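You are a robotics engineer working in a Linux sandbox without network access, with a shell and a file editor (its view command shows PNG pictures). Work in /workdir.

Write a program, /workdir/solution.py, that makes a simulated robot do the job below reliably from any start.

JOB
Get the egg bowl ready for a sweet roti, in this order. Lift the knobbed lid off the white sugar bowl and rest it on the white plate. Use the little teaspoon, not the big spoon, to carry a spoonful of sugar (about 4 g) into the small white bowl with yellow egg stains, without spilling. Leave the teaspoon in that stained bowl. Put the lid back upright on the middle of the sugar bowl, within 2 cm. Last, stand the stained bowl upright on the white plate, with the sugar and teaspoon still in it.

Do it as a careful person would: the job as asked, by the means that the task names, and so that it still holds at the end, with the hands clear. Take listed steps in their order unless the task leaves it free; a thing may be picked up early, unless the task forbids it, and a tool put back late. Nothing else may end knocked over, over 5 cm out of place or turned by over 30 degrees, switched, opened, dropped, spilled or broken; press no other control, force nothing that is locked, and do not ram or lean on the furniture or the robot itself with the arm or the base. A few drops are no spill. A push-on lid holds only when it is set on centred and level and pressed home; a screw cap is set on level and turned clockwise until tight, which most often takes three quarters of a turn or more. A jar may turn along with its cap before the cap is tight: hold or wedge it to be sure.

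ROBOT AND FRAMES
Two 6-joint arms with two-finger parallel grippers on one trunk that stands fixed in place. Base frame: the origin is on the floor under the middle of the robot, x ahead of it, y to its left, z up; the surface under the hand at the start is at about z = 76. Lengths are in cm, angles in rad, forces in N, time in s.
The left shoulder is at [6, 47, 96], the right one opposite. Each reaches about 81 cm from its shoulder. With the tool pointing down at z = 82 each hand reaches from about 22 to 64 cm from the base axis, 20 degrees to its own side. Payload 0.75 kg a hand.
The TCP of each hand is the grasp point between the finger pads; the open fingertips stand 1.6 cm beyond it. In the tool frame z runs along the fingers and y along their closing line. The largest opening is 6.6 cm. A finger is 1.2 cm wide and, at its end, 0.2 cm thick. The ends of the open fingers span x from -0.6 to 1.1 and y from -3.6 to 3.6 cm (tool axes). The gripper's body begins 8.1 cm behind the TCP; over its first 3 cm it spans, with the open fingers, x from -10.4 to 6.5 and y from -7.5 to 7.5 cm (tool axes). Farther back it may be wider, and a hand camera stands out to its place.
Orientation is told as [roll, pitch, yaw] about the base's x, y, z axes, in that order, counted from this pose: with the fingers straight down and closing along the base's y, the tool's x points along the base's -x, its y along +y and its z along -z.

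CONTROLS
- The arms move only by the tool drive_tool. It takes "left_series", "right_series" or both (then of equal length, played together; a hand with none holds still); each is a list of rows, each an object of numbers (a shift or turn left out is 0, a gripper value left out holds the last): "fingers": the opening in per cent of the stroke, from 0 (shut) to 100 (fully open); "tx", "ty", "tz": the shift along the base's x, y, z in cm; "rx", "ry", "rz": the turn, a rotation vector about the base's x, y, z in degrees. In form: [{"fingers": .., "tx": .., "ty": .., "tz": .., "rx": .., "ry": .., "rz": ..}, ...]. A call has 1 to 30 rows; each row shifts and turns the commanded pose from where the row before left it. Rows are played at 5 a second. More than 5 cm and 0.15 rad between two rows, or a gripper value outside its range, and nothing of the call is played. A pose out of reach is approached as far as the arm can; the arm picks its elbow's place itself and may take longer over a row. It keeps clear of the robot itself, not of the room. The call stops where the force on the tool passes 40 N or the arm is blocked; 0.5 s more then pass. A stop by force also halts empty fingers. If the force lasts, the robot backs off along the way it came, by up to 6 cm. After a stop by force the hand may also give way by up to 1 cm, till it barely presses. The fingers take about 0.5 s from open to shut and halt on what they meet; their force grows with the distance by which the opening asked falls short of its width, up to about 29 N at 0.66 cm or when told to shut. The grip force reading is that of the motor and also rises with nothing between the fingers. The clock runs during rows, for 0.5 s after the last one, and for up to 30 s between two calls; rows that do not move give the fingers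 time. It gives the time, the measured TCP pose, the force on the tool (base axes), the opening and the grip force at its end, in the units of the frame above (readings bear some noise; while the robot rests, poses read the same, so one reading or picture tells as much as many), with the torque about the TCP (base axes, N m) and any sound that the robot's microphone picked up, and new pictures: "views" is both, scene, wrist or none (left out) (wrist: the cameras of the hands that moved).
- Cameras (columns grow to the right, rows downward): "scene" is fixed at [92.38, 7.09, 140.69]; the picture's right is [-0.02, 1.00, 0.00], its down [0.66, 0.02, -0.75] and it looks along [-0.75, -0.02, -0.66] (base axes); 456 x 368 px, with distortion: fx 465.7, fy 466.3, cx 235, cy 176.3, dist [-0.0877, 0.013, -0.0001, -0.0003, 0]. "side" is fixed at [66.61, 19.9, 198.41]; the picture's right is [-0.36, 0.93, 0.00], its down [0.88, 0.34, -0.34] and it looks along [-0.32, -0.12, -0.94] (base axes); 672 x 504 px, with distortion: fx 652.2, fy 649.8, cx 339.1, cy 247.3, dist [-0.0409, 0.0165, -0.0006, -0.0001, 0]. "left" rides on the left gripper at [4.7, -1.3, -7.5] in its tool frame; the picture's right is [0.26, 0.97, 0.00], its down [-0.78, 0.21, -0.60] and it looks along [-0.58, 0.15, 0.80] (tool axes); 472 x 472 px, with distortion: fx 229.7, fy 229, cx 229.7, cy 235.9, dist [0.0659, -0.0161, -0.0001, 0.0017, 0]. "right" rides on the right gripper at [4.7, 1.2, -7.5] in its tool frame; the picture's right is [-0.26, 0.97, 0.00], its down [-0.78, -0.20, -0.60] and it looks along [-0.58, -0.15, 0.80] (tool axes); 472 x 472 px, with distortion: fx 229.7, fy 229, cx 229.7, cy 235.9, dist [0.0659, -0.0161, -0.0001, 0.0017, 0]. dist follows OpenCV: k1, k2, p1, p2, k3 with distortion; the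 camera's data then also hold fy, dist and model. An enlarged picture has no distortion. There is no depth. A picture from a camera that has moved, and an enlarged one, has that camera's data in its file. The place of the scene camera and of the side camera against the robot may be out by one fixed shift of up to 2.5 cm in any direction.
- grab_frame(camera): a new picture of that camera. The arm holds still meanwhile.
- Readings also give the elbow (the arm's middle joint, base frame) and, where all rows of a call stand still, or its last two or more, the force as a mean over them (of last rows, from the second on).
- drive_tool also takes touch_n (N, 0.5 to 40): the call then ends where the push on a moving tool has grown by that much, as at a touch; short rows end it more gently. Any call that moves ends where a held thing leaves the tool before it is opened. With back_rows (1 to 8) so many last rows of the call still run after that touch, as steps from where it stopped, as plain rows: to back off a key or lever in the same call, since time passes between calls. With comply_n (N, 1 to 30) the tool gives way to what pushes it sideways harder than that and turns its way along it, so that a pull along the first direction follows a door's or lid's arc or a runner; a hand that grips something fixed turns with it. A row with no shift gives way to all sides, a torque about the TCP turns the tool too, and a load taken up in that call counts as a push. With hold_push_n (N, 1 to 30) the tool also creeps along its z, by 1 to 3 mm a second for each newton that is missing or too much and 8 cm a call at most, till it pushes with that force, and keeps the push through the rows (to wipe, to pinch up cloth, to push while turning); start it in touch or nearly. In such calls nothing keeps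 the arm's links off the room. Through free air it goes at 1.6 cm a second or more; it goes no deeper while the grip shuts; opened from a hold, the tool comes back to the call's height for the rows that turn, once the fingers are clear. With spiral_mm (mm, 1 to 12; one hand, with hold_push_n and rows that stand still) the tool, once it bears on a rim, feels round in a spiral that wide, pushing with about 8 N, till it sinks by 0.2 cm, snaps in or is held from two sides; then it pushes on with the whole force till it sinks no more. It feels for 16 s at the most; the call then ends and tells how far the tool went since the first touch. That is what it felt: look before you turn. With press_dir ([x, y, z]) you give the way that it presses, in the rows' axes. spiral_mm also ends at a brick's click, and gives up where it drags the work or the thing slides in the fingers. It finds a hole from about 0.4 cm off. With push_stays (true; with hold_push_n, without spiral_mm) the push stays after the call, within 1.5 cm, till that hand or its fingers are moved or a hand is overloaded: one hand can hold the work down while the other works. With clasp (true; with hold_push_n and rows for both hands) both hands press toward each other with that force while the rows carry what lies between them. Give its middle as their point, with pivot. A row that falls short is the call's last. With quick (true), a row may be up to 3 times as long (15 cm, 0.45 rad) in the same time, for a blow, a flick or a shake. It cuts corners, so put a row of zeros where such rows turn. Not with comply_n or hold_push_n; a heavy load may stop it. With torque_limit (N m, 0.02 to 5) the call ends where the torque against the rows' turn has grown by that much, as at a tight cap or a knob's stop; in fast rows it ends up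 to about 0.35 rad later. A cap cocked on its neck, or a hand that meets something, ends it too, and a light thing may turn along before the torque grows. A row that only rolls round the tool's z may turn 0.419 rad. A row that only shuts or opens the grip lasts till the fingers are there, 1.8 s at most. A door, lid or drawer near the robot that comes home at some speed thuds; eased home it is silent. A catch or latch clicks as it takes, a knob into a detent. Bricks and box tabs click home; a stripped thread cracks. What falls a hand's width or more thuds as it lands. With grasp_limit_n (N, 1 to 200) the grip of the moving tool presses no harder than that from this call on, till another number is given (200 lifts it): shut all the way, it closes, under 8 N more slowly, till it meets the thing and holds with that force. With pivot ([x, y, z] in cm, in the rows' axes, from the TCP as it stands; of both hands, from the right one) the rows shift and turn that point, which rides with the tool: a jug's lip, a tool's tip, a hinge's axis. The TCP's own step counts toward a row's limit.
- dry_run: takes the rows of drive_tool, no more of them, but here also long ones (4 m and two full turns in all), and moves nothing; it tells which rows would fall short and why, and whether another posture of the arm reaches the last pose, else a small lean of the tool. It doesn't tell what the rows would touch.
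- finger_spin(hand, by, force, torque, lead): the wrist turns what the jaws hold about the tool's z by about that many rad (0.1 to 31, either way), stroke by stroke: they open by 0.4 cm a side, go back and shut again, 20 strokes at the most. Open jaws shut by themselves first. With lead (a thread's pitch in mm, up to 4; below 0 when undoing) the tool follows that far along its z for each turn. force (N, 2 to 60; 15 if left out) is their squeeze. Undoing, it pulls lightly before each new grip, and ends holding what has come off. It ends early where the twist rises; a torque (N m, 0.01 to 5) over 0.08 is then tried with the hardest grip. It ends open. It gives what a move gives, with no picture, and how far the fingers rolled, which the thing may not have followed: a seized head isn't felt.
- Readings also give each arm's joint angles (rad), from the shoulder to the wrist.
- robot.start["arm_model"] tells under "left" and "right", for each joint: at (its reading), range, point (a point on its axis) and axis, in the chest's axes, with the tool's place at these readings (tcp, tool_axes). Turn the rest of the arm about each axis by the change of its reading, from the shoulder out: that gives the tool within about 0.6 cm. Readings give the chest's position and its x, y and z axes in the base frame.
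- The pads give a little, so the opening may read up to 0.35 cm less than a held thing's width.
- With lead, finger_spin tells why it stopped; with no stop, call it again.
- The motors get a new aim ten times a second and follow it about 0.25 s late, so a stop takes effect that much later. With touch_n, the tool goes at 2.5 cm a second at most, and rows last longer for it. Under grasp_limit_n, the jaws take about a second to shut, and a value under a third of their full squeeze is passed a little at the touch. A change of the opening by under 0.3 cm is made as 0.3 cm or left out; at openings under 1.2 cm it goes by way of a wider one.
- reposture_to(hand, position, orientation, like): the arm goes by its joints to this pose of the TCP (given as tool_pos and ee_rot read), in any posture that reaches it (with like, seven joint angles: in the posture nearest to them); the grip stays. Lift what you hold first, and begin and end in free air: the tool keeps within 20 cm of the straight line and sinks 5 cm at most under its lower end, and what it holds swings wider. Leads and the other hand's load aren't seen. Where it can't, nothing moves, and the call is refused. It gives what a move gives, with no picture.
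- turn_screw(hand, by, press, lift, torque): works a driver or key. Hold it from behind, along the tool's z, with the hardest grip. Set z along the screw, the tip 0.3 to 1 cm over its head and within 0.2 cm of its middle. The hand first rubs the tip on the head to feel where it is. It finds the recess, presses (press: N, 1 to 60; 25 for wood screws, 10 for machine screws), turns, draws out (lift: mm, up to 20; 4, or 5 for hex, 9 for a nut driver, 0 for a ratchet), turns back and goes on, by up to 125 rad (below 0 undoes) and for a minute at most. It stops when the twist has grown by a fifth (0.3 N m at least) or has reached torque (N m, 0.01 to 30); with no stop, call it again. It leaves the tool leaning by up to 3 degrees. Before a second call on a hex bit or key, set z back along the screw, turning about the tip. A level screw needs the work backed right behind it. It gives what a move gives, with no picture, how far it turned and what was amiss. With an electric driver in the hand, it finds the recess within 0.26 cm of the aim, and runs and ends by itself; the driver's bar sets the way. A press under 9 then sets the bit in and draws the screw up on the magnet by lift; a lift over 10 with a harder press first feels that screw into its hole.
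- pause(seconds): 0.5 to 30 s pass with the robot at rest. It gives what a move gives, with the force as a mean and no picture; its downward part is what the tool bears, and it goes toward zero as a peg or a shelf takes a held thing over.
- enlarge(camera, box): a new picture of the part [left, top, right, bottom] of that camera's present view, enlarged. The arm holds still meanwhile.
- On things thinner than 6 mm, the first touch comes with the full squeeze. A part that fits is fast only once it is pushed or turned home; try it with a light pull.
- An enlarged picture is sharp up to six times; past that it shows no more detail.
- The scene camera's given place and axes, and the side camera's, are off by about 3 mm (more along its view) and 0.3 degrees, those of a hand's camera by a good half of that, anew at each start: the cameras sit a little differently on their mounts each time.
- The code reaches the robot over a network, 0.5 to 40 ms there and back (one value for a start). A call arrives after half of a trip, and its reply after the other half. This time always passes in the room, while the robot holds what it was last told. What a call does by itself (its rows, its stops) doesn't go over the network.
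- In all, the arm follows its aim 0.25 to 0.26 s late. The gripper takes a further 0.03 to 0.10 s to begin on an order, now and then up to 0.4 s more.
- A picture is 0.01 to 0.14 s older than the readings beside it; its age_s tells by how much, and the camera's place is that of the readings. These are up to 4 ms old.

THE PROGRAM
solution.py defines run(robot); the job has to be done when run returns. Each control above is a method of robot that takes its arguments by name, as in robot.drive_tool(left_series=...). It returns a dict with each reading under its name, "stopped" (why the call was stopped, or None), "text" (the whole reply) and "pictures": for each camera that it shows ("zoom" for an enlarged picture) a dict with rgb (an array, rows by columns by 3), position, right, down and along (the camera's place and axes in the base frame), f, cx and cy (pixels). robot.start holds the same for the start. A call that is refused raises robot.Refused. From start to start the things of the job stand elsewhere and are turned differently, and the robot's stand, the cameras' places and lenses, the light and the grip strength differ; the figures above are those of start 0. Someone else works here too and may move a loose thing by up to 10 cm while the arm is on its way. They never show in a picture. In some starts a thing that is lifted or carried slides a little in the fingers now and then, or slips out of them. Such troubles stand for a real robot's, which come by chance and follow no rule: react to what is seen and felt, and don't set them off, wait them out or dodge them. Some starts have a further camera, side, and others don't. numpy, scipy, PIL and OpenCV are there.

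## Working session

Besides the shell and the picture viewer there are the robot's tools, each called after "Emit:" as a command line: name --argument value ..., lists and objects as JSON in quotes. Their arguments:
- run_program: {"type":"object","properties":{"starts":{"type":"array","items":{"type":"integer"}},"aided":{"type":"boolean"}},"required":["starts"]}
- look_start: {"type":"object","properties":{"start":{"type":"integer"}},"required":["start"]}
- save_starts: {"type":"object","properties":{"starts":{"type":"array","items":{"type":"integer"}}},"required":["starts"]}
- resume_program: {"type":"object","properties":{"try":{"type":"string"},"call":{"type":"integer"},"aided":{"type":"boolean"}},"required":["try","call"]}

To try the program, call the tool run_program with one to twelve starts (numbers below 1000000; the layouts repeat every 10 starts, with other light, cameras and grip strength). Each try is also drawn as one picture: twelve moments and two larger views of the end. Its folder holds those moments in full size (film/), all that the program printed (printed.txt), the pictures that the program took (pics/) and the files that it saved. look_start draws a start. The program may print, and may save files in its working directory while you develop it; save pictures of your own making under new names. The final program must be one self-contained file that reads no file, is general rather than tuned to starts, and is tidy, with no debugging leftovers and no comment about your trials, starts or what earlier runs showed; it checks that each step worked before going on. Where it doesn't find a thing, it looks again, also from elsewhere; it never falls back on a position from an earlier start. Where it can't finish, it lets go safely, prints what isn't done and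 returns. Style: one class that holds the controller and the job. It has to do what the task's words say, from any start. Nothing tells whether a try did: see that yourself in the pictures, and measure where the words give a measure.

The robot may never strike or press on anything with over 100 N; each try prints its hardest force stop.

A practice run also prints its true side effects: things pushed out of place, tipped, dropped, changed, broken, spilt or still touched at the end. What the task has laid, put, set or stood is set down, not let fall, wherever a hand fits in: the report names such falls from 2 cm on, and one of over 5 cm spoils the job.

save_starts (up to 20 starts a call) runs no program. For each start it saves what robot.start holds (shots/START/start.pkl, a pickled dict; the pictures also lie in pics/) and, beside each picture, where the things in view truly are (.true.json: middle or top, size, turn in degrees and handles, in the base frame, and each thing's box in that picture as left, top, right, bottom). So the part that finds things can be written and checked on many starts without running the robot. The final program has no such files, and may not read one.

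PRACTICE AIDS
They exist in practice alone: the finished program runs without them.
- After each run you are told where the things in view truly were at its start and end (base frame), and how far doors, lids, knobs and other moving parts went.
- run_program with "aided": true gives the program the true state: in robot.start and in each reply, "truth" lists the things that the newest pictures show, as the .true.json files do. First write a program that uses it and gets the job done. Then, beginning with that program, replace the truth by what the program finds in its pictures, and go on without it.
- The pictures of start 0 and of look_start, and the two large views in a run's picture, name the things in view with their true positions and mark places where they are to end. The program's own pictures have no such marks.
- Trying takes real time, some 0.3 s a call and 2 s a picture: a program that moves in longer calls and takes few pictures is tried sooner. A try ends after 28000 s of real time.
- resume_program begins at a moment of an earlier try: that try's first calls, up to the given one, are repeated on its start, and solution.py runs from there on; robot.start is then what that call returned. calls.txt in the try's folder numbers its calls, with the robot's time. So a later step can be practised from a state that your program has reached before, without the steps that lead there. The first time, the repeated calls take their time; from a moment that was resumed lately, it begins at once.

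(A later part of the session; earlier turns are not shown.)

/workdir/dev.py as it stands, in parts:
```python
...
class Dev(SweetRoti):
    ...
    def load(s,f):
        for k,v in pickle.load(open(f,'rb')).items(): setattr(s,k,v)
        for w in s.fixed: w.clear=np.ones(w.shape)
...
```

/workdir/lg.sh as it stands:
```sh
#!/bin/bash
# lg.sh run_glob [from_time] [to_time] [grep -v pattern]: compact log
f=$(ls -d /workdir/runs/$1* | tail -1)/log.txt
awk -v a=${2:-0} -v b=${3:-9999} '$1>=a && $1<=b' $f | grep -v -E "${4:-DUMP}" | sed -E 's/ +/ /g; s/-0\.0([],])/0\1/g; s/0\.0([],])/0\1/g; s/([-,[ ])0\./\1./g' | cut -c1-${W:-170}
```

Emit:
run_program --starts '[42,43,44,45,46,47,48,49,50,51,52,55]' --aided true

```text
start 42: the program ran to its end; ended at 259 s after 176 calls; force stops 0; side effects: none; picture: runs/026_start42/film.png
truly, at the start (base frame, cm): sugar bowl lid middle [43.0, -15.0, 83.6], turned 90.0 degrees; used plate middle [36.1, 25.2, 77.0], turned -77.0 degrees; teaspoon middle [33.5, -11.4, 76.7], turned 86.0 degrees; sugar bowl middle [43.0, -15.0, 79.2], turned 90.0 degrees; small white bowl middle [49.0, -1.9, 79.1], turned 90.0 degrees; eggshell chip middle [52.0, 6.6, 76.2], turned 90.0 degrees; square steel pan middle [66.0, 7.4, 81.0], turned 56.0 degrees; steel spoon middle [55.4, -8.8, 76.7], turned 27.0 degrees; big-blistered roti middle [62.3, -33.2, 80.4]; dough ball middle [39.5, 49.1, 78.1]
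truly, at the end (base frame, cm): sugar bowl lid middle [43.1, -15.1, 83.6], turned 92.0 degrees; used plate middle [36.1, 25.2, 77.0], turned -77.0 degrees; teaspoon middle [39.2, 22.8, 81.6], turned 137.0 degrees; sugar bowl middle [43.0, -15.0, 79.2], turned 90.0 degrees; small white bowl middle [36.1, 24.9, 79.7], turned 104.0 degrees; dough ball middle [39.5, 49.1, 78.1]; dough ball middle [39.2, 57.6, 78.1]; dough ball middle [47.9, 49.5, 78.1]; gas knob middle [29.3, -49.3, 66.0], turned to 0.0 degrees (shut 0.0, open 150.0); dough tray middle [43.5, 58.0, 76.9], turned 92.0 degrees; dough ball middle [47.6, 58.0, 78.1]; dough ball middle [39.0, 66.2, 78.1]; big-blistered roti middle [62.3, -33.2, 80.4]; dough ball middle [47.4, 66.6, 78.1]; dark-freckled roti middle [61.7, -49.7, 80.3]
truly, parts that move: gas knob turns from 0 (shut) to 150 (open) degrees: 0 at the start, 0 to 0 on the way, 0 at the end

start 43: the program ran to its end; ended at 294 s after 200 calls; force stops 0; side effects: none; picture: runs/026_start43/film.png
truly, at the start (base frame, cm): sugar bowl lid middle [43.0, -15.0, 83.6], turned 90.0 degrees; used plate middle [41.7, 22.0, 77.0], turned 166.0 degrees; teaspoon middle [32.7, -1.9, 76.7], turned -124.0 degrees; sugar bowl middle [43.0, -15.0, 79.2], turned 90.0 degrees; small white bowl middle [49.0, -1.9, 79.1], turned 90.0 degrees; eggshell chip middle [52.0, 6.6, 76.2], turned 90.0 degrees; steel spoon middle [55.4, -8.8, 76.7], turned 27.0 degrees
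truly, at the end (base frame, cm): sugar bowl lid middle [43.0, -15.1, 83.6], turned 90.0 degrees; used plate middle [41.7, 22.0, 77.0], turned 166.0 degrees; teaspoon middle [44.9, 19.2, 81.7], turned 138.0 degrees; sugar bowl middle [43.0, -14.9, 79.2], turned 90.0 degrees; small white bowl middle [41.9, 21.9, 79.7], turned 104.0 degrees; dough ball middle [39.5, 49.2, 78.1]; dough ball middle [39.2, 57.6, 78.1]; dough ball middle [47.9, 49.5, 78.1]; dough tray middle [43.5, 58.0, 76.9], turned 92.0 degrees; gas knob middle [29.3, -49.2, 66.0], turned to 0.0 degrees (shut 0.0, open 150.0); dough ball middle [47.6, 58.0, 78.1]; dough ball middle [38.9, 66.2, 78.1]; dough ball middle [47.4, 66.6, 78.1]; big-blistered roti middle [62.3, -33.2, 80.4]
truly, parts that move: gas knob turns from 0 (shut) to 150 (open) degrees: 0 at the start, 0 to 0 on the way, 0 at the end

start 44: the program ran to its end; ended at 184 s after 120 calls; force stops 1, the hardest at 40 N; side effects: none; picture: runs/026_start44/film.png
truly, at the start (base frame, cm): sugar bowl lid middle [43.0, -20.0, 83.6], turned 90.0 degrees; used plate middle [35.1, 12.2, 77.0], turned -92.0 degrees; teaspoon middle [34.7, -15.9, 76.7], turned -94.0 degrees; sugar bowl middle [43.0, -20.0, 79.2], turned 90.0 degrees; small white bowl middle [49.0, -6.9, 79.1], turned 90.0 degrees; eggshell chip middle [52.0, 1.6, 76.2], turned 90.0 degrees; square steel pan middle [66.0, 2.4, 81.0], turned 56.0 degrees; big-blistered roti middle [62.3, -38.2, 80.4]; steel spoon middle [55.4, -13.8, 76.7], turned 27.0 degrees; dough ball middle [39.5, 44.1, 78.1]
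truly, at the end (base frame, cm): sugar bowl lid middle [35.4, 12.7, 78.4], turned 118.0 degrees; used plate middle [35.1, 12.2, 77.0], turned -92.0 degrees; teaspoon middle [35.9, -14.4, 76.7], turned -93.0 degrees; sugar bowl middle [43.0, -20.0, 79.2], turned 90.0 degrees; small white bowl middle [49.0, -6.9, 79.1], turned 90.0 degrees; dough ball middle [39.5, 44.1, 78.1]; dough ball middle [39.2, 52.6, 78.1]; dough ball middle [47.9, 44.5, 78.1]; dough tray middle [43.5, 53.0, 76.9], turned 92.0 degrees; dough ball middle [39.0, 61.2, 78.1]; dough ball middle [47.6, 53.0, 78.1]; gas knob middle [29.3, -54.3, 66.0], turned to 0.0 degrees (shut 0.0, open 150.0); dough ball middle [47.4, 61.6, 78.1]; big-blistered roti middle [62.3, -38.2, 80.4]
truly, parts that move: gas knob turns from 0 (shut) to 150 (open) degrees: 0 at the start, 0 to 0 on the way, 0 at the end

start 45: the program ran to its end; ended at 256 s after 176 calls; force stops 0; side effects: none; picture: runs/026_start45/film.png
truly, at the start (base frame, cm): sugar bowl lid middle [43.0, -10.0, 83.6], turned 90.0 degrees; used plate middle [39.5, 32.4, 77.0], turned -36.0 degrees; teaspoon middle [33.3, 8.3, 76.7], turned 85.0 degrees; sugar bowl middle [43.0, -10.0, 79.2], turned 90.0 degrees; small white bowl middle [49.0, 3.1, 79.1], turned 90.0 degrees; steel spoon middle [55.4, -3.8, 76.7], turned 27.0 degrees; eggshell chip middle [52.0, 11.6, 76.2], turned 90.0 degrees; big-blistered roti middle [62.3, -28.2, 80.4]; square steel pan middle [66.0, 12.4, 81.0], turned 56.0 degrees
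truly, at the end (base frame, cm): sugar bowl lid middle [43.1, -9.9, 83.6], turned 90.0 degrees; used plate middle [39.5, 32.4, 77.0], turned -36.0 degrees; teaspoon middle [42.4, 30.2, 81.4], turned 143.0 degrees; sugar bowl middle [43.0, -10.0, 79.2], turned 90.0 degrees; small white bowl middle [39.7, 32.3, 79.7], turned 116.0 degrees; dough ball middle [39.5, 54.1, 78.1]; gas knob middle [29.3, -44.3, 66.0], turned to 0.0 degrees (shut 0.0, open 150.0); dough ball middle [47.9, 54.5, 78.1]; dough ball middle [39.2, 62.6, 78.1]; dough tray middle [43.5, 63.0, 76.9], turned 92.0 degrees; dough ball middle [47.6, 63.0, 78.1]; dark-freckled roti middle [61.7, -44.7, 80.3]; dough ball middle [39.0, 71.2, 78.1]; big-blistered roti middle [62.3, -28.2, 80.4]
truly, parts that move: gas knob turns from 0 (shut) to 150 (open) degrees: 0 at the start, 0 to 0 on the way, 0 at the end

start 46: the program ran to its end; ended at 247 s after 169 calls; force stops 0; side effects: none; picture: runs/026_start46/film.png
truly, at the start (base frame, cm): sugar bowl lid middle [43.0, -15.0, 83.6], turned 90.0 degrees; used plate middle [41.3, 22.6, 77.0], turned 150.0 degrees; teaspoon middle [32.3, -0.3, 76.7], turned 86.0 degrees; sugar bowl middle [43.0, -15.0, 79.2], turned 90.0 degrees; small white bowl middle [49.0, -1.9, 79.1], turned 90.0 degrees; steel spoon middle [55.4, -8.8, 76.7], turned 27.0 degrees; eggshell chip middle [52.0, 6.6, 76.2], turned 90.0 degrees; square steel pan middle [66.0, 7.4, 81.0], turned 56.0 degrees; big-blistered roti middle [62.3, -33.2, 80.4]
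truly, at the end (base frame, cm): sugar bowl lid middle [43.0, -15.0, 83.6], turned 86.0 degrees; used plate middle [41.3, 22.6, 77.0], turned 150.0 degrees; teaspoon middle [45.0, 19.9, 81.7], turned 141.0 degrees; sugar bowl middle [43.0, -15.0, 79.2], turned 90.0 degrees; small white bowl middle [41.5, 22.2, 79.7], turned 105.0 degrees; dough ball middle [39.5, 49.1, 78.1]; dough ball middle [39.2, 57.6, 78.1]; dough ball middle [47.9, 49.5, 78.1]; dough tray middle [43.5, 58.0, 76.9], turned 92.0 degrees; gas knob middle [29.3, -49.3, 66.0], turned to 0.0 degrees (shut 0.0, open 150.0); dough ball middle [47.6, 58.0, 78.1]; dough ball middle [39.0, 66.2, 78.1]; big-blistered roti middle [62.3, -33.2, 80.4]; dough ball middle [47.4, 66.6, 78.1]; dark-freckled roti middle [61.7, -49.7, 80.3]
truly, parts that move: gas knob turns from 0 (shut) to 150 (open) degrees: 0 at the start, 0 to 0 on the way, 0 at the end

start 47: the program ran to its end; ended at 298 s after 208 calls; force stops 0; side effects: none; picture: runs/026_start47/film.png
truly, at the start (base frame, cm): sugar bowl lid middle [43.0, -15.0, 83.6], turned 90.0 degrees; used plate middle [40.0, 20.4, 77.0], turned -175.0 degrees; teaspoon middle [33.2, -2.1, 76.7], turned 125.0 degrees; sugar bowl middle [43.0, -15.0, 79.2], turned 90.0 degrees; small white bowl middle [49.0, -1.9, 79.1], turned 90.0 degrees; eggshell chip middle [52.0, 6.6, 76.2], turned 90.0 degrees; steel spoon middle [55.4, -8.8, 76.7], turned 27.0 degrees; square steel pan middle [66.0, 7.4, 81.0], turned 56.0 degrees; big-blistered roti middle [62.3, -33.2, 80.4]
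truly, at the end (base frame, cm): sugar bowl lid middle [43.1, -15.1, 83.6], turned 91.0 degrees; used plate middle [40.0, 20.4, 77.0], turned -175.0 degrees; teaspoon middle [43.3, 17.8, 81.6], turned 132.0 degrees; sugar bowl middle [43.0, -15.1, 79.2], turned 91.0 degrees; small white bowl middle [40.2, 20.2, 79.7], turned 100.0 degrees; dough ball middle [39.5, 49.1, 78.1]; dough ball middle [39.2, 57.6, 78.1]; dough ball middle [47.9, 49.5, 78.1]; dough tray middle [43.5, 58.0, 76.9], turned 92.0 degrees; gas knob middle [29.3, -49.3, 66.0], turned to 0.0 degrees (shut 0.0, open 150.0); dough ball middle [47.6, 58.0, 78.1]; dough ball middle [39.0, 66.2, 78.1]; big-blistered roti middle [62.3, -33.2, 80.4]; dough ball middle [47.4, 66.6, 78.1]; dark-freckled roti middle [61.7, -49.7, 80.3]
truly, parts that move: gas knob turns from 0 (shut) to 150 (open) degrees: 0 at the start, 0 to 0 on the way, 0 at the end

start 48: the program ran to its end; ended at 279 s after 190 calls; force stops 0; side effects: none; picture: runs/026_start48/film.png
truly, at the start (base frame, cm): sugar bowl lid middle [43.0, -15.0, 83.6], turned 90.0 degrees; used plate middle [40.7, 16.3, 77.0], turned -5.0 degrees; teaspoon middle [32.2, -8.3, 76.7], turned -60.0 degrees; sugar bowl middle [43.0, -15.0, 79.2], turned 90.0 degrees; small white bowl middle [49.0, -1.9, 79.1], turned 90.0 degrees; eggshell chip middle [52.0, 6.6, 76.2], turned 90.0 degrees; steel spoon middle [55.4, -8.8, 76.7], turned 27.0 degrees; square steel pan middle [66.0, 7.4, 81.0], turned 56.0 degrees
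truly, at the end (base frame, cm): sugar bowl lid middle [42.8, -14.8, 83.6], turned 89.0 degrees; used plate middle [40.7, 16.3, 77.0], turned -5.0 degrees; teaspoon middle [43.1, 13.9, 81.4], turned 129.0 degrees; sugar bowl middle [42.9, -14.9, 79.2], turned 90.0 degrees; small white bowl middle [40.9, 16.3, 79.7], turned 97.0 degrees; dough ball middle [39.5, 49.1, 78.1]; dough ball middle [39.2, 57.6, 78.1]; dough ball middle [47.9, 49.5, 78.1]; dough tray middle [43.5, 58.0, 76.9], turned 92.0 degrees; dough ball middle [47.6, 58.0, 78.1]; gas knob middle [29.3, -49.3, 66.0], turned to 0.0 degrees (shut 0.0, open 150.0); dough ball middle [39.0, 66.2, 78.1]; dough ball middle [47.4, 66.6, 78.1]; big-blistered roti middle [62.3, -33.2, 80.4]; dark-freckled roti middle [61.7, -49.7, 80.3]
truly, parts that move: gas knob turns from 0 (shut) to 150 (open) degrees: 0 at the start, 0 to 0 on the way, 0 at the end

start 49: the program ran to its end; ended at 327 s after 234 calls; force stops 0; side effects: none; picture: runs/026_start49/film.png
truly, at the start (base frame, cm): sugar bowl lid middle [43.0, -15.0, 83.6], turned 90.0 degrees; used plate middle [36.8, 21.5, 77.0], turned -95.0 degrees; teaspoon middle [33.6, -1.9, 76.7], turned 121.0 degrees; sugar bowl middle [43.0, -15.0, 79.2], turned 90.0 degrees; small white bowl middle [49.0, -1.9, 79.1], turned 90.0 degrees; eggshell chip middle [52.0, 6.6, 76.2], turned 90.0 degrees; steel spoon middle [55.4, -8.8, 76.7], turned 27.0 degrees; square steel pan middle [66.0, 7.4, 81.0], turned 56.0 degrees; big-blistered roti middle [62.3, -33.2, 80.4]
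truly, at the end (base frame, cm): sugar bowl lid middle [43.0, -15.1, 83.6], turned 83.0 degrees; used plate middle [36.8, 21.5, 77.0], turned -95.0 degrees; teaspoon middle [38.6, 18.6, 81.4], turned 117.0 degrees; sugar bowl middle [43.0, -15.0, 79.2], turned 90.0 degrees; small white bowl middle [36.9, 21.6, 79.7], turned 96.0 degrees; dough ball middle [39.5, 49.1, 78.1]; dough ball middle [39.2, 57.6, 78.1]; dough ball middle [47.9, 49.5, 78.1]; dough tray middle [43.5, 58.0, 76.9], turned 92.0 degrees; gas knob middle [29.3, -49.3, 66.0], turned to 0.0 degrees (shut 0.0, open 150.0); dough ball middle [47.6, 58.0, 78.1]; dough ball middle [39.0, 66.2, 78.1]; big-blistered roti middle [62.3, -33.2, 80.4]; dough ball middle [47.4, 66.6, 78.1]; dark-freckled roti middle [61.7, -49.7, 80.3]
truly, parts that move: gas knob turns from 0 (shut) to 150 (open) degrees: 0 at the start, 0 to 0 on the way, 0 at the end

start 50: the program ran to its end; ended at 255 s after 178 calls; force stops 0; side effects: none; picture: runs/026_start50/film.png
truly, at the start (base frame, cm): sugar bowl lid middle [43.0, -15.0, 83.6], turned 90.0 degrees; used plate middle [38.9, 25.7, 77.0], turned 125.0 degrees; teaspoon middle [35.0, 0.5, 76.7], turned 59.0 degrees; sugar bowl middle [43.0, -15.0, 79.2], turned 90.0 degrees; small white bowl middle [49.0, -1.9, 79.1], turned 90.0 degrees; eggshell chip middle [52.0, 6.6, 76.2], turned 90.0 degrees; steel spoon middle [55.4, -8.8, 76.7], turned 27.0 degrees; dough ball middle [39.5, 49.2, 78.1]; square steel pan middle [66.0, 7.4, 81.0], turned 56.0 degrees; big-blistered roti middle [62.3, -33.2, 80.4]; dough ball middle [47.9, 49.5, 78.1]
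truly, at the end (base frame, cm): sugar bowl lid middle [43.1, -15.1, 83.6], turned 89.0 degrees; used plate middle [38.9, 25.7, 77.0], turned 125.0 degrees; teaspoon middle [43.0, 23.2, 81.9], turned 143.0 degrees; sugar bowl middle [43.1, -15.0, 79.2], turned 89.0 degrees; small white bowl middle [39.2, 25.6, 79.7], turned 107.0 degrees; dough ball middle [39.5, 49.2, 78.1]; dough ball middle [39.2, 57.6, 78.1]; dough ball middle [47.9, 49.5, 78.1]; gas knob middle [29.3, -49.2, 66.0], turned to 0.0 degrees (shut 0.0, open 150.0); dough tray middle [43.5, 58.0, 76.9], turned 92.0 degrees; dough ball middle [47.6, 58.0, 78.1]; dough ball middle [38.9, 66.2, 78.1]; big-blistered roti middle [62.3, -33.2, 80.4]; dough ball middle [47.4, 66.6, 78.1]; dark-freckled roti middle [61.8, -49.7, 80.3]
truly, parts that move: gas knob turns from 0 (shut) to 150 (open) degrees: 0 at the start, 0 to 0 on the way, 0 at the end

start 51: the program ran to its end; ended at 272 s after 176 calls; force stops 0; side effects: none; picture: runs/026_start51/film.png
truly, at the start (base frame, cm): sugar bowl lid middle [48.0, -10.0, 83.6], turned 90.0 degrees; used plate middle [45.2, 27.2, 77.0], turned 10.0 degrees; teaspoon middle [38.1, -0.5, 76.7], turned 75.0 degrees; sugar bowl middle [48.0, -10.0, 79.2], turned 90.0 degrees; small white bowl middle [54.0, 3.1, 79.1], turned 90.0 degrees; steel spoon middle [60.4, -3.8, 76.7], turned 27.0 degrees; eggshell chip middle [57.0, 11.6, 76.2], turned 90.0 degrees; big-blistered roti middle [67.3, -28.2, 80.4]
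truly, at the end (base frame, cm): sugar bowl lid middle [48.1, -9.9, 83.6], turned 93.0 degrees; used plate middle [45.2, 27.2, 77.0], turned 10.0 degrees; teaspoon middle [47.5, 24.9, 81.4], turned 126.0 degrees; sugar bowl middle [48.0, -9.8, 79.2], turned 92.0 degrees; small white bowl middle [45.2, 27.2, 79.7], turned 107.0 degrees; dough ball middle [44.5, 54.2, 78.1]; gas knob middle [34.3, -44.2, 66.0], turned to 0.0 degrees (shut 0.0, open 150.0); dough ball middle [44.2, 62.6, 78.1]; dough ball middle [52.9, 54.5, 78.1]; dough tray middle [48.5, 63.0, 76.9], turned 92.0 degrees
truly, parts that move: gas knob turns from 0 (shut) to 150 (open) degrees: 0 at the start, 0 to 0 on the way, 0 at the end

start 52: the program ran to its end; ended at 254 s after 175 calls; force stops 0; side effects: none; picture: runs/026_start52/film.png
truly, at the start (base frame, cm): sugar bowl lid middle [43.0, -15.0, 83.6], turned 90.0 degrees; used plate middle [36.1, 25.2, 77.0], turned -77.0 degrees; teaspoon middle [33.5, -11.4, 76.7], turned 86.0 degrees; sugar bowl middle [43.0, -15.0, 79.2], turned 90.0 degrees; small white bowl middle [49.0, -1.9, 79.1], turned 90.0 degrees; eggshell chip middle [52.0, 6.6, 76.2], turned 90.0 degrees; steel spoon middle [55.4, -8.8, 76.7], turned 27.0 degrees; square steel pan middle [66.0, 7.4, 81.0], turned 56.0 degrees; big-blistered roti middle [62.3, -33.2, 80.4]; dough ball middle [39.5, 49.2, 78.1]
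truly, at the end (base frame, cm): sugar bowl lid middle [43.1, -15.1, 83.6], turned 91.0 degrees; used plate middle [36.1, 25.2, 77.0], turned -77.0 degrees; teaspoon middle [38.8, 23.2, 81.4], turned 140.0 degrees; sugar bowl middle [43.0, -15.0, 79.2], turned 91.0 degrees; small white bowl middle [36.2, 25.1, 79.7], turned 103.0 degrees; dough ball middle [39.5, 49.2, 78.1]; dough ball middle [39.2, 57.6, 78.1]; dough ball middle [47.9, 49.5, 78.1]; gas knob middle [29.3, -49.2, 66.0], turned to 0.0 degrees (shut 0.0, open 150.0); dough tray middle [43.5, 58.0, 76.9], turned 92.0 degrees; dough ball middle [47.6, 58.0, 78.1]; dough ball middle [38.9, 66.2, 78.1]; big-blistered roti middle [62.3, -33.2, 80.4]; dough ball middle [47.4, 66.6, 78.1]; dark-freckled roti middle [61.8, -49.7, 80.3]
truly, parts that move: gas knob turns from 0 (shut) to 150 (open) degrees: 0 at the start, 0 to 0 on the way, 0 at the end

start 55: the program ran to its end; ended at 243 s after 169 calls; force stops 0; side effects: none; picture: runs/026_start55/film.png
truly, at the start (base frame, cm): sugar bowl lid middle [43.0, -10.0, 83.6], turned 90.0 degrees; used plate middle [39.5, 32.4, 77.0], turned -36.0 degrees; teaspoon middle [33.3, 8.3, 76.7], turned 85.0 degrees; sugar bowl middle [43.0, -10.0, 79.2], turned 90.0 degrees; small white bowl middle [49.0, 3.1, 79.1], turned 90.0 degrees; eggshell chip middle [52.0, 11.6, 76.2], turned 90.0 degrees; steel spoon middle [55.4, -3.8, 76.7], turned 27.0 degrees; square steel pan middle [66.0, 12.4, 81.0], turned 56.0 degrees; big-blistered roti middle [62.3, -28.2, 80.4]; dough ball middle [39.5, 54.2, 78.1]; dough ball middle [47.9, 54.5, 78.1]
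truly, at the end (base frame, cm): sugar bowl lid middle [43.0, -10.0, 83.6], turned 88.0 degrees; used plate middle [39.5, 32.4, 77.0], turned -36.0 degrees; teaspoon middle [42.4, 30.4, 81.4], turned 143.0 degrees; sugar bowl middle [43.0, -10.0, 79.2], turned 90.0 degrees; small white bowl middle [39.7, 32.2, 79.7], turned 113.0 degrees; dough ball middle [39.5, 54.2, 78.1]; gas knob middle [29.3, -44.2, 66.0], turned to 0.0 degrees (shut 0.0, open 150.0); dough ball middle [47.9, 54.5, 78.1]; dough ball middle [39.2, 62.6, 78.1]; dough tray middle [43.5, 63.0, 76.9], turned 92.0 degrees; dough ball middle [47.6, 63.0, 78.1]; dark-freckled roti middle [61.8, -44.7, 80.3]; dough ball middle [38.9, 71.2, 78.1]; big-blistered roti middle [62.3, -28.2, 80.4]
truly, parts that move: gas knob turns from 0 (shut) to 150 (open) degrees: 0 at the start, 0 to 0 on the way, 0 at the end
```

```bash
cd /workdir && grep -H -E "SETBACK|FIND.*(bowl|pot|plate|lid) " runs/026_*/log.txt | grep -v -E "^\S+ +[0-9]\.[0-9] |^\S+ +1[0-9]\.[0-9] " | sed -E 's/runs.026_start//; s/.log.txt//; s/ +/ /g' | cut -c1-170 | head -50; ./lg.sh 026_start44 55 200 | head -70
```

```text
43: 247.1 FIND 64 scene pot True 0.48/1.0 0.32/1.0 0.27/1.0 0.55/1.0 [44.1,-15.7,76.0] None
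43: 290.8 FIND 83 scene pot True 0.43/1.0 0.28/1.0 0.31/1.0 0.51/0.1 [44.1,-15.8,76.0] None
44: 54.9 FIND 24 scene pot False 0.29/1.0 0.29/0.9 0.32/1.0 0.34/0.0 
44: 66.0 SETBACK pick the teaspoon is not where it was
44: 116.4 SETBACK pick the right arm was stopped: stopped in row 3 (right hand): the force on the tool passed its limit at 40 N (the readings are from after the stop); th
44: 162.3 SETBACK turn_spoon there is no clear way for the teaspoon
44: 164.5 SETBACK put_aside there is no room for the teaspoon
44: 166.8 SETBACK put_aside there is no room for the teaspoon
44: 169.0 SETBACK put_aside there is no room for the teaspoon
44: 169.0 SETBACK put_aside there is no room for the teaspoon
48: 78.8 SETBACK pick the teaspoon is not where it was
49: 212.2 SETBACK set_down the left arm was stopped: stopped in row 8 (left hand): the held thing left the tool; the commanded pose is now the measured one
51: 95.1 FIND 33 scene pot True 0.89/1.0 0.28/1.0 0.24/1.0 0.34/0.1 [48.6,-10.1,76.0] None
52: 205.5 FIND 59 scene lid True 0.57/1.0 0.29/1.0 0.57/0.3 0.76/1.0 [43.2,-14.7,81.8] pot
 66.0 go r [32.6,-12.3,87.9] err [.1,.2,-.13] F [-12.0,-18.0,2.0] w 6.59 dt 11
 66.0 obs 28 right pot .74/82 -spoon .22/114 st 3.4 | lid[-1.0,.2,0] plate[-1.0,.3,0] spoon[-2.9,-1.9,0] pot[-1.0,.3,.1] bowl[-.9,.3,-.1]
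 66.0 obs 29 scene -bowl .34/64 -lid .96/14 -pot .11/12 plate .79/17 -spoon .27/22 st .9 | lid[-1.0,.2,0] plate[-1.0,.3,0] spoon[-2.9,-1.9,0] pot[-1.0,.3,.1] bowl[-.9,.3,
 66.0 teaspoon False .54+0.57 [26.8,-14.8,76.0]
 66.0 teaspoon False .53+0.61 [26.8,-15.9,76.0]
 66.0 FIND 30 scene spoon False .57/0.6 .61/0.6 .28/0.7 .34/0.7 
 66.0 obs 31 side bowl .93/33 pot .75/217 plate .97/16 spoon .22/93 st 1.3 | lid[-1.0,.2,0] plate[-1.0,.3,0] spoon[-1.1,.1,0] pot[-1.0,.3,.1] bowl[-.9,.3,-.1]
 66.0 SETBACK pick the teaspoon is not where it was
 66.0 PRINT Setback: the teaspoon is not where it was.
 66.0 > regroup
 70.4 grip l 6.6 6.59
 71.5 grip r 6.6 6.59
 74.4 go r [33.0,-10,90.7] err [.01,.03,-.13] F [-16.0,-29.0,-2.0] w 6.59 dt 3
 75.5 go r [31.5,-11.5,99.1] err [1.08,1.12,-4.04] F [16.0,22.0,-3.0] w 6.59 dt 1
 76.3 grip r 6.6 6.59
 77.0 grip r 6.6 6.59
 84.9 go r [25.0,-38.0,102.0] err [.72,.9,-3.88] F [12.0,5.0,4.0] w 6.59 dt 8
 84.9 obs 32 scene bowl .80/117 lid .73/98 pot .80/167 plate .89/73 spoon .63/140 st 1.1 | lid[-1.0,.2,0] plate[-1.0,.3,0] spoon[-1.0,.2,0] pot[-1.0,.3,.1] bowl[-.9,.3,-.
 84.9 > add_sugar
 84.9 obs 33 scene bowl .85/81 lid .85/32 pot .79/167 plate .92/21 spoon .53/140 st .3 | lid[-1.0,.2,0] plate[-.9,.3,0] spoon[-1.0,.2,0] pot[-1.0,.3,.1] bowl[-.9,.3,-.1]
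 84.9 > take_spoon
 84.9 obs 34 scene bowl .86/81 lid .86/32 pot .79/167 plate .92/21 spoon .54/140 st .2 | lid[-1.0,.2,0] plate[-.9,.3,0] spoon[-1.0,.1,0] pot[-.9,.3,.1] bowl[-.9,.3,-.1]
 84.9 > turn_spoon
 84.9 > pick right spoon [-.6,.55,3.14,0] 3.141592653589793
 84.9 > sight_in right
 94.7 go r [33.9,-13.0,88.0] err [1.02,.87,-3.52] F [-10,-17.0,2.0] w 6.59 dt 10
 94.7 obs 35 right -bowl .82/14 pot .76/118 plate .97/21 spoon .63/132 st 1.3 | lid[-1.0,.2,0] plate[-.9,.3,0] spoon[-.9,.1,0] pot[-.9,.3,.1] bowl[-.9,.3,-.1]
 96.3 grip r 2.0 2.03
 113.3 go r [34.1,-12.5,80.9] err [.21,.38,-3.19] F [12.0,17.0,-8.0] w 2.03 dt 17
 113.3 obs 36 right pot .88/31 spoon .40/111 st 3.1 | lid[-1.0,.2,0] plate[-.9,.3,0] spoon[-1.0,0,0]t0/18 pot[-.9,.3,.1] bowl[-.9,.3,-.1]
 116.4 SETBACK pick the right arm was stopped: stopped in row 3 (right hand): the force on the tool passed its limit at 40 N (the readings are from after the stop); the c
 116.4 PRINT Setback: the right arm was stopped: stopped in row 3 (right hand): the force on the tool passed its limit at 40 N (the readings are from after the stop); the
 116.4 > regroup
 118.6 grip l 6.6 6.59
 119.7 grip r 2 1.99
 122.3 go r [35.6,-9.2,79.8] err [-.37,-.24,.75] F [-15.0,-24.0,3.0] w 2.03 dt 3
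 123.9 go r [34.7,-10.1,88.9] err [-.2,-.3,.85] F [12.0,19.0,-3.0] w 2.03 dt 2
 124.8 grip r 6.6 6.59
 125.5 grip r 6.6 6.59
 132.6 go r [25.0,-38.0,102.0] err [-.57,-.22,-.01] F [9.0,6.0,6.0] w 6.59 dt 7
 132.6 obs 37 scene bowl .80/117 lid .74/98 pot .80/167 plate .91/73 spoon .67/140 st 1.6 | lid[-1.0,.2,0] plate[-.9,.3,0] spoon[-1.0,.1,0]t0/5 pot[-.9,.3,.1] bowl[-.9,.3
 132.6 > add_sugar
 132.6 obs 38 scene bowl .85/88 lid .82/42 pot .79/167 plate .95/25 spoon .54/140 st .3 | lid[-1.0,.2,0] plate[-.9,.3,0] spoon[-1.0,.1,0]t0/5 pot[-.9,.3,.1] bowl[-.9,.3,-
 132.6 > take_spoon
 132.6 obs 39 scene bowl .86/88 lid .84/42 pot .79/167 plate .95/25 spoon .55/140 st .3 | lid[-1.0,.2,0] plate[-.9,.3,0] spoon[-1.0,.1,0]t0/5 pot[-.9,.3,.1] bowl[-.9,.3,-
 132.6 > turn_spoon
 132.6 > pick right spoon [-.6,.55,3.14,0] 3.141592653589793
 132.6 > sight_in right
 142.9 go r [35.0,-11.6,88.0] err [-.2,-.03,.53] F [-10,-16.0,0] w 6.59 dt 10
 142.9 obs 40 right bowl .77/35 lid .87/43 pot .75/162 plate .87/34 spoon .57/140 st 1.5 | lid[-1.0,.2,0] plate[-.9,.3,0] spoon[-1.0,.1,0]t0/5 pot[-.9,.3,.1] bowl[-.9,.3,
 144.6 grip r 2.0 1.99
 147.4 go r [35.0,-11.1,80.9] err [-.09,.03,.22] F [-13.0,-17.0,3.0] w 1.99 dt 3
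 147.4 obs 41 right pot .86/53 spoon .64/115 st 1.4 | lid[-1.0,.2,0] plate[-1.0,.3,0] spoon[-1.1,0,0]t0/5 pot[-.9,.3,.1] bowl[-.9,.3,-.1]
 152.4 go r [34.8,-12.5,78.7] err [.13,.09,.08] F [-8.0,-14.0,4.0] w 1.99 dt 5
 152.4 obs 42 right pot .86/33 spoon .66/114 st 1.0 | lid[-1.0,.2,0] plate[-.9,.3,0] spoon[-1.1,.1,0]t0/5 pot[-.9,.3,.1] bowl[-.9,.3,-.1]
 154.0 go r [34.8,-13.2,78.4] err [-.2,-.03,-.14] F [12.0,20,-7.0] w 1.99 dt 2
 155.1 go r [34.8,-13.2,78.0] err [.07,.08,.03] F [-8.0,-10,4.0] w 1.99 dt 1
 156.0 go r [34.8,-13.2,77.8] err [.05,.05,.2] F [8.0,10,1.0] w 1.99 dt 1
 157.1 go r [34.8,-13.2,77.6] err [-.09,-.09,-.11] F [-3.0,-5.0,4.0] w 1.99 dt 1
 158.2 go r [34.8,-13.2,77.3] err [-.05,-.03,-.1] F [-12.0,-18.0,4.0] w 1.99 dt 1
 159.2 go r [34.8,-13.2,77.1] err [-.15,-.02,-.02] F [11.0,17.0,-6.0] w 1.99 dt 1
 160.1 go r [34.8,-13.2,76.9] err [-.1,-.01,.01] F [-4.0,-5.0,7.0] w 1.99 dt 1
 161.0 go r [34.8,-13.2,77.0] err [-.04,.06,.12] F [-2.0,0,-2.0] w 1.99 dt 1
 162.3 grip r 0 .51
 162.3 SETBACK turn_spoon there is no clear way for the teaspoon
 162.3 PRINT Setback: there is no clear way for the teaspoon.
 162.3 > regroup
 164.5 grip l 6.6 6.59
 164.5 > put_aside right
 164.5 SETBACK put_aside there is no room for the teaspoon
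```

```bash
cd /workdir && ./lg.sh 026_start44 0 66 "DUMP| go " | cut -c1-150 | head -50; awk '$0 ~ /t ?=? ?7[0-9]\./' runs/026_start44/calls.txt | head -3; sed -n 48,60p runs/026_start44/calls.txt | cut -c1-400; ls runs/026_start44 | grep -v -E "^o0|state"
```

```text
 10.0 obs 1 scene |
 10.0 FIND 2 scene bowl True .76/1.0 .46/1.0 .46/1.0 .40/0.9 [49.7,-6.6,76.0] None
 10.0 obs 3 scene bowl .76/116 st .3 | bowl[.6,.3,0]
 10.0 FIND 4 scene pot True .79/1.0 .78/1.0 .89/0.2 .29/1.0 [42.9,-20.1,76.0] None
 10.0 obs 5 scene bowl .78/117 lid .72/98 pot .74/84 st .3 | lid[-.2,-.1,0] pot[-.1,-.1,.1] bowl[-.1,-.1,0]
 10.0 FIND 6 scene plate True .87/1.0 .87/1.0 .47/0.6 .87/1.0 [34.9,12.0,76.0] None
 10.0 obs 7 scene bowl .84/116 lid .90/22 pot .64/40 plate .95/73 st 1.3 | lid[-.2,-.2,0] plate[-.2,-.2,0] pot[-.2,-.1,.1] bowl[-.2,-.1,-.1]
 10.0 teaspoon True .89+0.49 [34.4,-16.6,76.0]
 10.0 teaspoon True .69+0.51 [34.4,-14.9,76.0]
 10.0 teaspoon False .44+0.52 [34.4,-10.6,76.0]
 10.0 FIND 8 scene spoon True .49/0.9 .39/0.9 .40/0.9 .51/0.9 .39/0.9 .36/1.0 .35/1.0 .52/0.9 [34.1,-16.1,76.0] None
 10.0 obs 9 side bowl .98/43 lid .83/100 pot .87/129 plate .97/21 spoon .54/140 st 1.6 | lid[-.1,-.1,0] plate[-.1,-.1,0] spoon[-.5,-.2,0] pot[-.1,-.1,
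 10.0 obs 10 scene bowl .79/117 lid .75/99 pot .73/80 plate .91/73 spoon .52/140 st .6 | lid[-.1,-.1,0] plate[-.1,-.1,0] spoon[-.6,-.2,0] pot[-.1,-.1,
 10.0 > move lid plate
 10.0 obs 11 scene bowl .78/35 plate .95/73 spoon .39/39 st .6 | lid[-.1,-.1,0] plate[-.2,-.1,0] spoon[-.6,1.6,0] pot[-.1,-.1,.1] bowl[-.1,0,-.1]
 10.0 obs 12 scene bowl .84/117 lid .79/98 pot .68/80 spoon .38/140 st 1.0 | lid[-.1,-.1,0] plate[-.1,-.1,0] spoon[-.1,-.2,0] pot[-.1,-.1,.1] bowl[-.1
 10.0 > pick right lid [.8] .0
 10.0 > sight_in right
 19.8 obs 13 right bowl .80/121 lid .74/71 pot .74/89 -plate .56/9 spoon .55/140 st 1.0 | lid[-.3,.1,0] plate[-.3,.1,0] spoon[-.4,0,0] pot[-.3,.1,.1] 
 23.4 obs 14 right bowl .77/138 lid .68/53 -plate .45/20 st 2.3 | lid[-.5,-.1,0] plate[-.5,-.1,0] spoon[-.7,-.2,0] pot[-.6,-.1,.1] bowl[-.5,0,-.1]
 25.0 grip r 4.0 4.02
 27.3 obs 15 right bowl .57/76 lid .80/96 -pot .43/42 -plate .24/10 st 3.9 | lid[-.9,.4,0] plate[-.9,.4,0] spoon[-1.0,.3,0] pot[-.9,.4,.1] bowl[-.9,.5
 29.2 obs 16 right bowl .71/60 lid .68/94 -pot .39/38 -plate .14/10 st 3.9 | lid[-.8,.5,0] plate[-.8,.5,0] spoon[-.9,.4,0] pot[-.8,.5,.1] bowl[-.7,.5,
 32.7 grip r 0 1.83
 32.7 > set_down right plate
 42.8 obs 17 right lid .58/86 plate .82/21 st 2.0 | lid[-1.1,0,.1] plate[-.9,.3,0] spoon[-1.0,.2,0] pot[-1.0,.3,.1] bowl[-.9,.3,-.1]
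 44.4 obs 18 right lid .67/77 plate .84/20 st 2.1 | lid[-1.1,-.1,0]t2/0 plate[-.9,.3,0] spoon[-1.1,.2,0] pot[-1.0,.3,.1] bowl[-.9,.3,-.1]
 50.3 grip r 3.1 3.16
 54.9 grip r 6.6 6.59
 54.9 obs 19 right lid .83/73 plate .76/43 st 1.3 | lid[-1.1,.1,0] plate[-1.0,.2,0] spoon[-1.1,.2,0] pot[-1.0,.3,.1] bowl[-1.0,.3,-.1]
 54.9 obs 20 scene -bowl .31/33 lid .66/33 plate .77/41 -spoon .28/24 st .4 | lid[-1.1,.1,0] plate[-1.0,.2,0] spoon[-1.1,.2,0] pot[-1.0,.2,.1] bowl[-1
 54.9 obs 21 scene -bowl .24/34 lid .68/33 plate .82/41 -spoon .28/22 st .3 | lid[-1.1,.1,0] plate[-1.0,.2,0] spoon[-1.1,.2,0] pot[-1.0,.2,.1] bowl[-1
 54.9 obs 22 scene bowl .62/117 lid .58/40 -pot .14/142 plate .75/42 spoon .18/89 st .3 | lid[-1.1,.1,0] plate[-1.0,.2,0] spoon[-2.9,-.1,0] pot[-1.0,.
 54.9 obs 23 scene bowl .55/102 -pot .15/144 spoon .55/66 st 1.7 | lid[-1.1,.1,0] plate[-1.0,.2,0] spoon[-3.0,-1.8,0] pot[-1.0,.2,.1] bowl[-1.0,.3,-.1
 54.9 FIND 24 scene pot False .29/1.0 .29/0.9 .32/1.0 .34/0.0 
 54.9 obs 25 side bowl .96/74 pot .75/218 spoon .31/140 st 3.4 | lid[-1.1,.2,0] plate[-1.0,.3,0] spoon[-1.1,.1,0] pot[-1.0,.3,.1] bowl[-1.0,.3,-.1]
 54.9 > add_sugar
 54.9 obs 26 scene bowl .51/81 -lid .80/6 -pot .15/144 -plate .99/9 spoon .16/95 st .4 | lid[-1.1,.2,0] plate[-1.0,.3,0] spoon[-3.0,-1.7,0] pot[-1.0,.
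 54.9 > take_spoon
 54.9 obs 27 scene bowl .54/64 -lid .73/6 -pot .19/144 -plate .99/9 spoon .60/61 st 1.1 | lid[-1.1,.2,0] plate[-1.0,.3,0] spoon[-3.0,-1.9,0] pot[-1.0,
 54.9 > pick right spoon [-2.8,.73]
 54.9 > sight_in right
 66.0 obs 28 right pot .74/82 -spoon .22/114 st 3.4 | lid[-1.0,.2,0] plate[-1.0,.3,0] spoon[-2.9,-1.9,0] pot[-1.0,.3,.1] bowl[-.9,.3,-.1]
 66.0 obs 29 scene -bowl .34/64 -lid .96/14 -pot .11/12 plate .79/17 -spoon .27/22 st .9 | lid[-1.0,.2,0] plate[-1.0,.3,0] spoon[-2.9,-1.9,0] pot[-1.0
 66.0 teaspoon False .54+0.57 [26.8,-14.8,76.0]
 66.0 teaspoon False .53+0.61 [26.8,-15.9,76.0]
 66.0 FIND 30 scene spoon False .57/0.6 .61/0.6 .28/0.7 .34/0.7 
 66.0 obs 31 side bowl .93/33 pot .75/217 plate .97/16 spoon .22/93 st 1.3 | lid[-1.0,.2,0] plate[-1.0,.3,0] spoon[-1.1,.1,0] pot[-1.0,.3,.1] bowl[-.9
 66.0 SETBACK pick the teaspoon is not where it was
 66.0 PRINT Setback: the teaspoon is not where it was.
48 66.9 s enlarge
49 67.8 s enlarge
50 69.7 s pause
51 70.4 s drive_tool
52 71.5 s drive_tool
53 74.4 s drive_tool
54 75.5 s drive_tool
55 76.3 s drive_tool
56 77.0 s drive_tool
57 81.0 s drive_tool
58 84.9 s drive_tool
59 84.9 s enlarge
60 85.0 s enlarge
calls.txt
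film
film.png
log.txt
pics
printed.txt
solution.py
```

```bash
cd /workdir && cat > solution.py <<'E'
def run(robot):
    open('reply.txt','w').write(str(robot.start['text'])+'\n'+str(robot.start['stopped']))
E
```

```text
(no output)
```

Emit:
resume_program --try "026_start44" --call 54 --aided true

```text
start 44: the program ran to its end; ended at 76 s after 0 calls; force stops 0; side effects: none; picture: runs/027_start44/film.png
truly, at the start (base frame, cm): sugar bowl lid middle [43.0, -20.0, 83.6], turned 90.0 degrees; used plate middle [35.1, 12.2, 77.0], turned -92.0 degrees; teaspoon middle [34.7, -15.9, 76.7], turned -94.0 degrees; sugar bowl middle [43.0, -20.0, 79.2], turned 90.0 degrees; small white bowl middle [49.0, -6.9, 79.1], turned 90.0 degrees; eggshell chip middle [52.0, 1.6, 76.2], turned 90.0 degrees; square steel pan middle [66.0, 2.4, 81.0], turned 56.0 degrees; big-blistered roti middle [62.3, -38.2, 80.4]; steel spoon middle [55.4, -13.8, 76.7], turned 27.0 degrees; dough ball middle [39.5, 44.1, 78.1]
truly, at the end (base frame, cm): sugar bowl lid middle [35.4, 12.7, 78.4], turned 118.0 degrees; used plate middle [35.1, 12.2, 77.0], turned -92.0 degrees; teaspoon middle [34.7, -15.9, 76.7], turned -94.0 degrees; sugar bowl middle [43.0, -20.0, 79.2], turned 90.0 degrees; small white bowl middle [49.0, -6.9, 79.1], turned 90.0 degrees; dough ball middle [39.5, 44.1, 78.1]; eggshell chip middle [52.0, 1.6, 76.2], turned 90.0 degrees; steel spoon middle [55.4, -13.8, 76.7], turned 27.0 degrees; dough ball middle [39.2, 52.6, 78.1]; dough ball middle [47.9, 44.5, 78.1]; dough tray middle [43.5, 53.0, 76.9], turned 92.0 degrees; dough ball middle [39.0, 61.2, 78.1]; dough ball middle [47.6, 53.0, 78.1]; square steel pan middle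 [66.0, 2.4, 81.0], turned 56.0 degrees; dough ball middle [47.4, 61.6, 78.1]; big-blistered roti middle [62.3, -38.2, 80.4]
truly, parts that move: gas knob turns from 0 (shut) to 150 (open) degrees: 0 at the start, 0 to 0 on the way, 0 at the end
```

```bash
cd /workdir && cat runs/027_start44/reply.txt | cut -c1-900 | head -30; python3 -c "
import pickle;d=pickle.load(open('shots/0/start.pkl','rb'));print(d['arm_model']['right']['range'])"
```

```text
t: 75.5
left_tool_pos: [24.99, 38.05, 102.01]
left_ee_rot: [0.0, -0.009, -0.44]
left_wrist_force: [1.7, -0.6, -1.3]
left_wrist_torque: [-0.04, -0.01, 0.02]
left_gripper_width: 6.59
left_gripper_force: 0.0
left_joint angles: [0.44, -0.494, 0.0, 2.173, 0.0, 1.454, -0.002]
left_elbow: [-2.1, 50.8, 125.19]
right_tool_pos: [33.14, -10.02, 94.94]
right_ee_rot: [0.03, -0.65, -1.768]
right_wrist_force: [15.1, 22.7, -3.0]
right_wrist_torque: [1.71, -0.85, 0.59]
right_gripper_width: 6.59
right_gripper_force: 0.1
right_joint angles: [1.037, 0.874, 0.0, 0.689, -0.279, 2.171, 2.707]
right_elbow: [19.6, -23.89, 110.71]
right hand out of reach, approached as far as the arm can: row 3 (row 3: joint 5 at its end (1 is at the shoulder); short by 0.9 cm and 0.0 rad)
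right joints allow a turn about the tool's z of: [0.349, -5.76]
chest position: [-0.0, -0.0, 96.02]
chest axes: [[1.0, 0.0, 0.0], [0.0, 1.0, 0.0], [0.0, 0.0, 1.0]]
None
[[-3.05433, 3.05433], [-1.81514, 1.22173], [0.0, 0.0], [0.03491, 3.10669], [-3.05433, 3.05433], [-1.8326, 2.19911], [-3.05433, 3.05433]]
```

```bash
cd /workdir && W=200 ./lg.sh 026_start49 196 262 "DUMP" | sed -E 's/\| .*(lid\[[^]]*\][t0-9/]*).*/| \1/; s/ F \[[^]]*\]//' | cut -c1-150; echo; W=220 ./lg.sh 026_start43 240 248 "DUMP| go " | cut -c1-200
```

```text
 197.5 go l [34.9,22.7,90.3] err [-.01,-.03,.11] w 6.6 dt 4
 197.5 obs 56 left -bowl .46/72 -lid .51/64 -pot .10/21 plate .78/37 st 4.8 | lid[-.4,.1,0]
 197.5 obs 57 scene bowl .81/117 lid .84/104 -pot .00/1 plate .75/65 spoon .61/65 st .4 | lid[-.4,.1,0]
 199.5 grip l 4.0 4.0
 202.4 go l [34.4,23.1,83.0] err [-.08,-.18,.02] w 4.0 dt 3
 202.4 obs 58 left -bowl .18/10 lid .62/108 plate .88/42 st 1.0 | lid[-.4,.1,0]
 205.2 go l [35.8,22.0,81.3] err [.02,.1,.02] w 4.0 dt 3
 205.2 obs 59 left lid .58/104 plate .88/24 st 1.2 | lid[-.4,.1,0]
 208.3 go l [36.7,21.3,80.2] err [.08,.04,.06] w 4.0 dt 3
 209.6 grip l 0 1.84
 209.6 > set_down left pot
 212.2 SETBACK set_down the left arm was stopped: stopped in row 8 (left hand): the held thing left the tool; the commanded pose is now the measured o
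 212.2 PRINT Setback: the left arm was stopped: stopped in row 8 (left hand): the held thing left the tool; the commanded pose is now the measured one
 212.2 > regroup
 215.0 grip l 2 2.0
 218.0 go l [34.8,22.7,87.3] err [.05,.09,-.08] w 2.0 dt 3
 219.7 go l [33.8,23.7,91.5] err [.07,.14,-.16] w 2.0 dt 2
 220.8 grip l 6.6 6.53
 221.6 grip l 6.6 6.53
 225.0 go l [25.0,38.0,102.0] err [-.03,-.01,-.1] w 6.53 dt 3
 225.7 grip r 6.6 6.6
 225.7 obs 60 scene bowl .78/106 lid .66/100 plate .82/75 spoon .66/57 st 2.2 | lid[-.4,-.4,-.6]
 225.7 obs 61 scene bowl .80/140 lid .80/101 pot .78/122 plate .89/75 spoon .66/106 st .4 | lid[-.4,-.4,-.6]
 225.7 > move lid pot
 225.7 obs 62 scene bowl .81/140 pot .85/121 -plate .93/14 spoon .74/106 st .6 | lid[-.4,-.4,-.6]
 225.7 obs 63 scene bowl .78/108 lid .66/101 -pot .00/1 plate .82/75 spoon .68/64 st .3 | lid[-.4,-.4,-.6]
 225.7 > pick left lid [.91] .0
 225.7 > sight_in left
 230.4 go l [34.2,22.0,89.4] err [.01,0,.08] w 6.53 dt 5
 230.4 obs 64 left bowl .58/99 -lid .38/52 -pot .42/61 -plate .32/36 st 3.4 | lid[-.3,-.4,-.6]
 230.4 obs 65 scene bowl .78/109 lid .64/101 -pot .00/1 plate .76/68 spoon .66/64 st .3 | lid[-.3,-.4,-.6]
 232.1 grip l 4.0 4.03
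 235.2 go l [33.7,22.6,82.0] err [.04,.05,-.02] w 4.03 dt 3
 235.2 obs 66 left bowl .54/32 -lid .23/87 -pot .00/1 plate .75/45 st 1.1 | lid[-.3,-.4,-.6]
 235.2 obs 67 scene bowl .78/109 lid .63/92 -pot .00/1 plate .72/59 spoon .68/64 st .3 | lid[-.3,-.4,-.6]
 239.3 go l [35.1,21.3,80.5] err [-.01,-.01,-.02] w 4.03 dt 4
 239.3 obs 68 left bowl .75/20 -lid .11/91 plate .84/26 st 1.7 | lid[-.3,-.4,-.6]
 239.3 obs 69 scene bowl .78/108 lid .63/79 -pot .00/1 plate .71/62 spoon .66/64 st .2 | lid[-.3,-.4,-.6]
 245.6 go l [36.0,20.5,79.6] err [.12,-.11,.23] w 4.07 dt 6
 246.9 grip l 0 1.61
 246.9 > set_down left pot
 259.3 go l [42.7,-14.8,88.1] err [-.26,.22,-.91] w 1.66 dt 12

 242.0 grip l 2.9 2.94
 247.1 grip l 6.6 6.6
 247.1 obs 62 left lid .82/64 pot .74/22 -spoon .15/34 st 1.0 | lid[1.1,.1,-.1] plate[1.1,-.1,0] spoon[1.2,-.8,0]t33/40 pot[1.2,-.2,0] bowl[1.2,-.1,-.1]
 247.1 obs 63 scene bowl .72/137 -lid .27/96 -pot .48/62 -plate .93/12 spoon .58/118 st .7 | lid[1.1,.1,-.1] plate[1.1,-.1,0] spoon[1.3,-.9,-.1]t38/40 pot[1.2,-.2,0] bowl[1.2,-.1,-.1]
 247.1 FIND 64 scene pot True .48/1.0 .32/1.0 .27/1.0 .55/1.0 [44.1,-15.7,76.0] None
 247.1 obs 65 scene bowl .72/137 lid .72/94 pot .50/70 spoon .63/116 st 1.1 | lid[1.1,-.5,-.1] plate[1.1,-.1,0] spoon[1.2,-.8,-.1]t39/40 pot[1.1,-.8,.1] bowl[1.2,-.1,-.1]
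 247.1 obs 66 scene bowl .68/137 lid .58/94 pot .52/69 plate .97/77 spoon .65/117 st .4 | lid[1.1,-.5,-.1] plate[1.1,-.1,0] spoon[1.3,-.9,-.1]t39/40 pot[1.1,-.8,.1] bowl[1.2,-.1,-.1]
 247.1 > move bowl plate
 247.1 obs 67 scene bowl .76/79 -pot .10/7 plate .93/77 -spoon .31/17 st .2 | lid[1.1,-.5,-.1] plate[1.1,-.1,0] spoon[1.3,-.8,-.1]t39/40 pot[1.1,-.8,.1] bowl[1.2,-.1,-.1]
 247.1 obs 68 scene bowl .69/137 lid .71/94 pot .50/66 plate .96/32 spoon .64/118 st .3 | lid[1.1,-.5,-.1] plate[1.1,-.1,0] spoon[1.2,-.9,-.1]t39/40 pot[1.1,-.8,.1] bowl[1.2,-.1,-.1]
 247.1 > pick left bowl [.31,1.57,0] 1.5707963267948966
 247.1 > sight_in left
```

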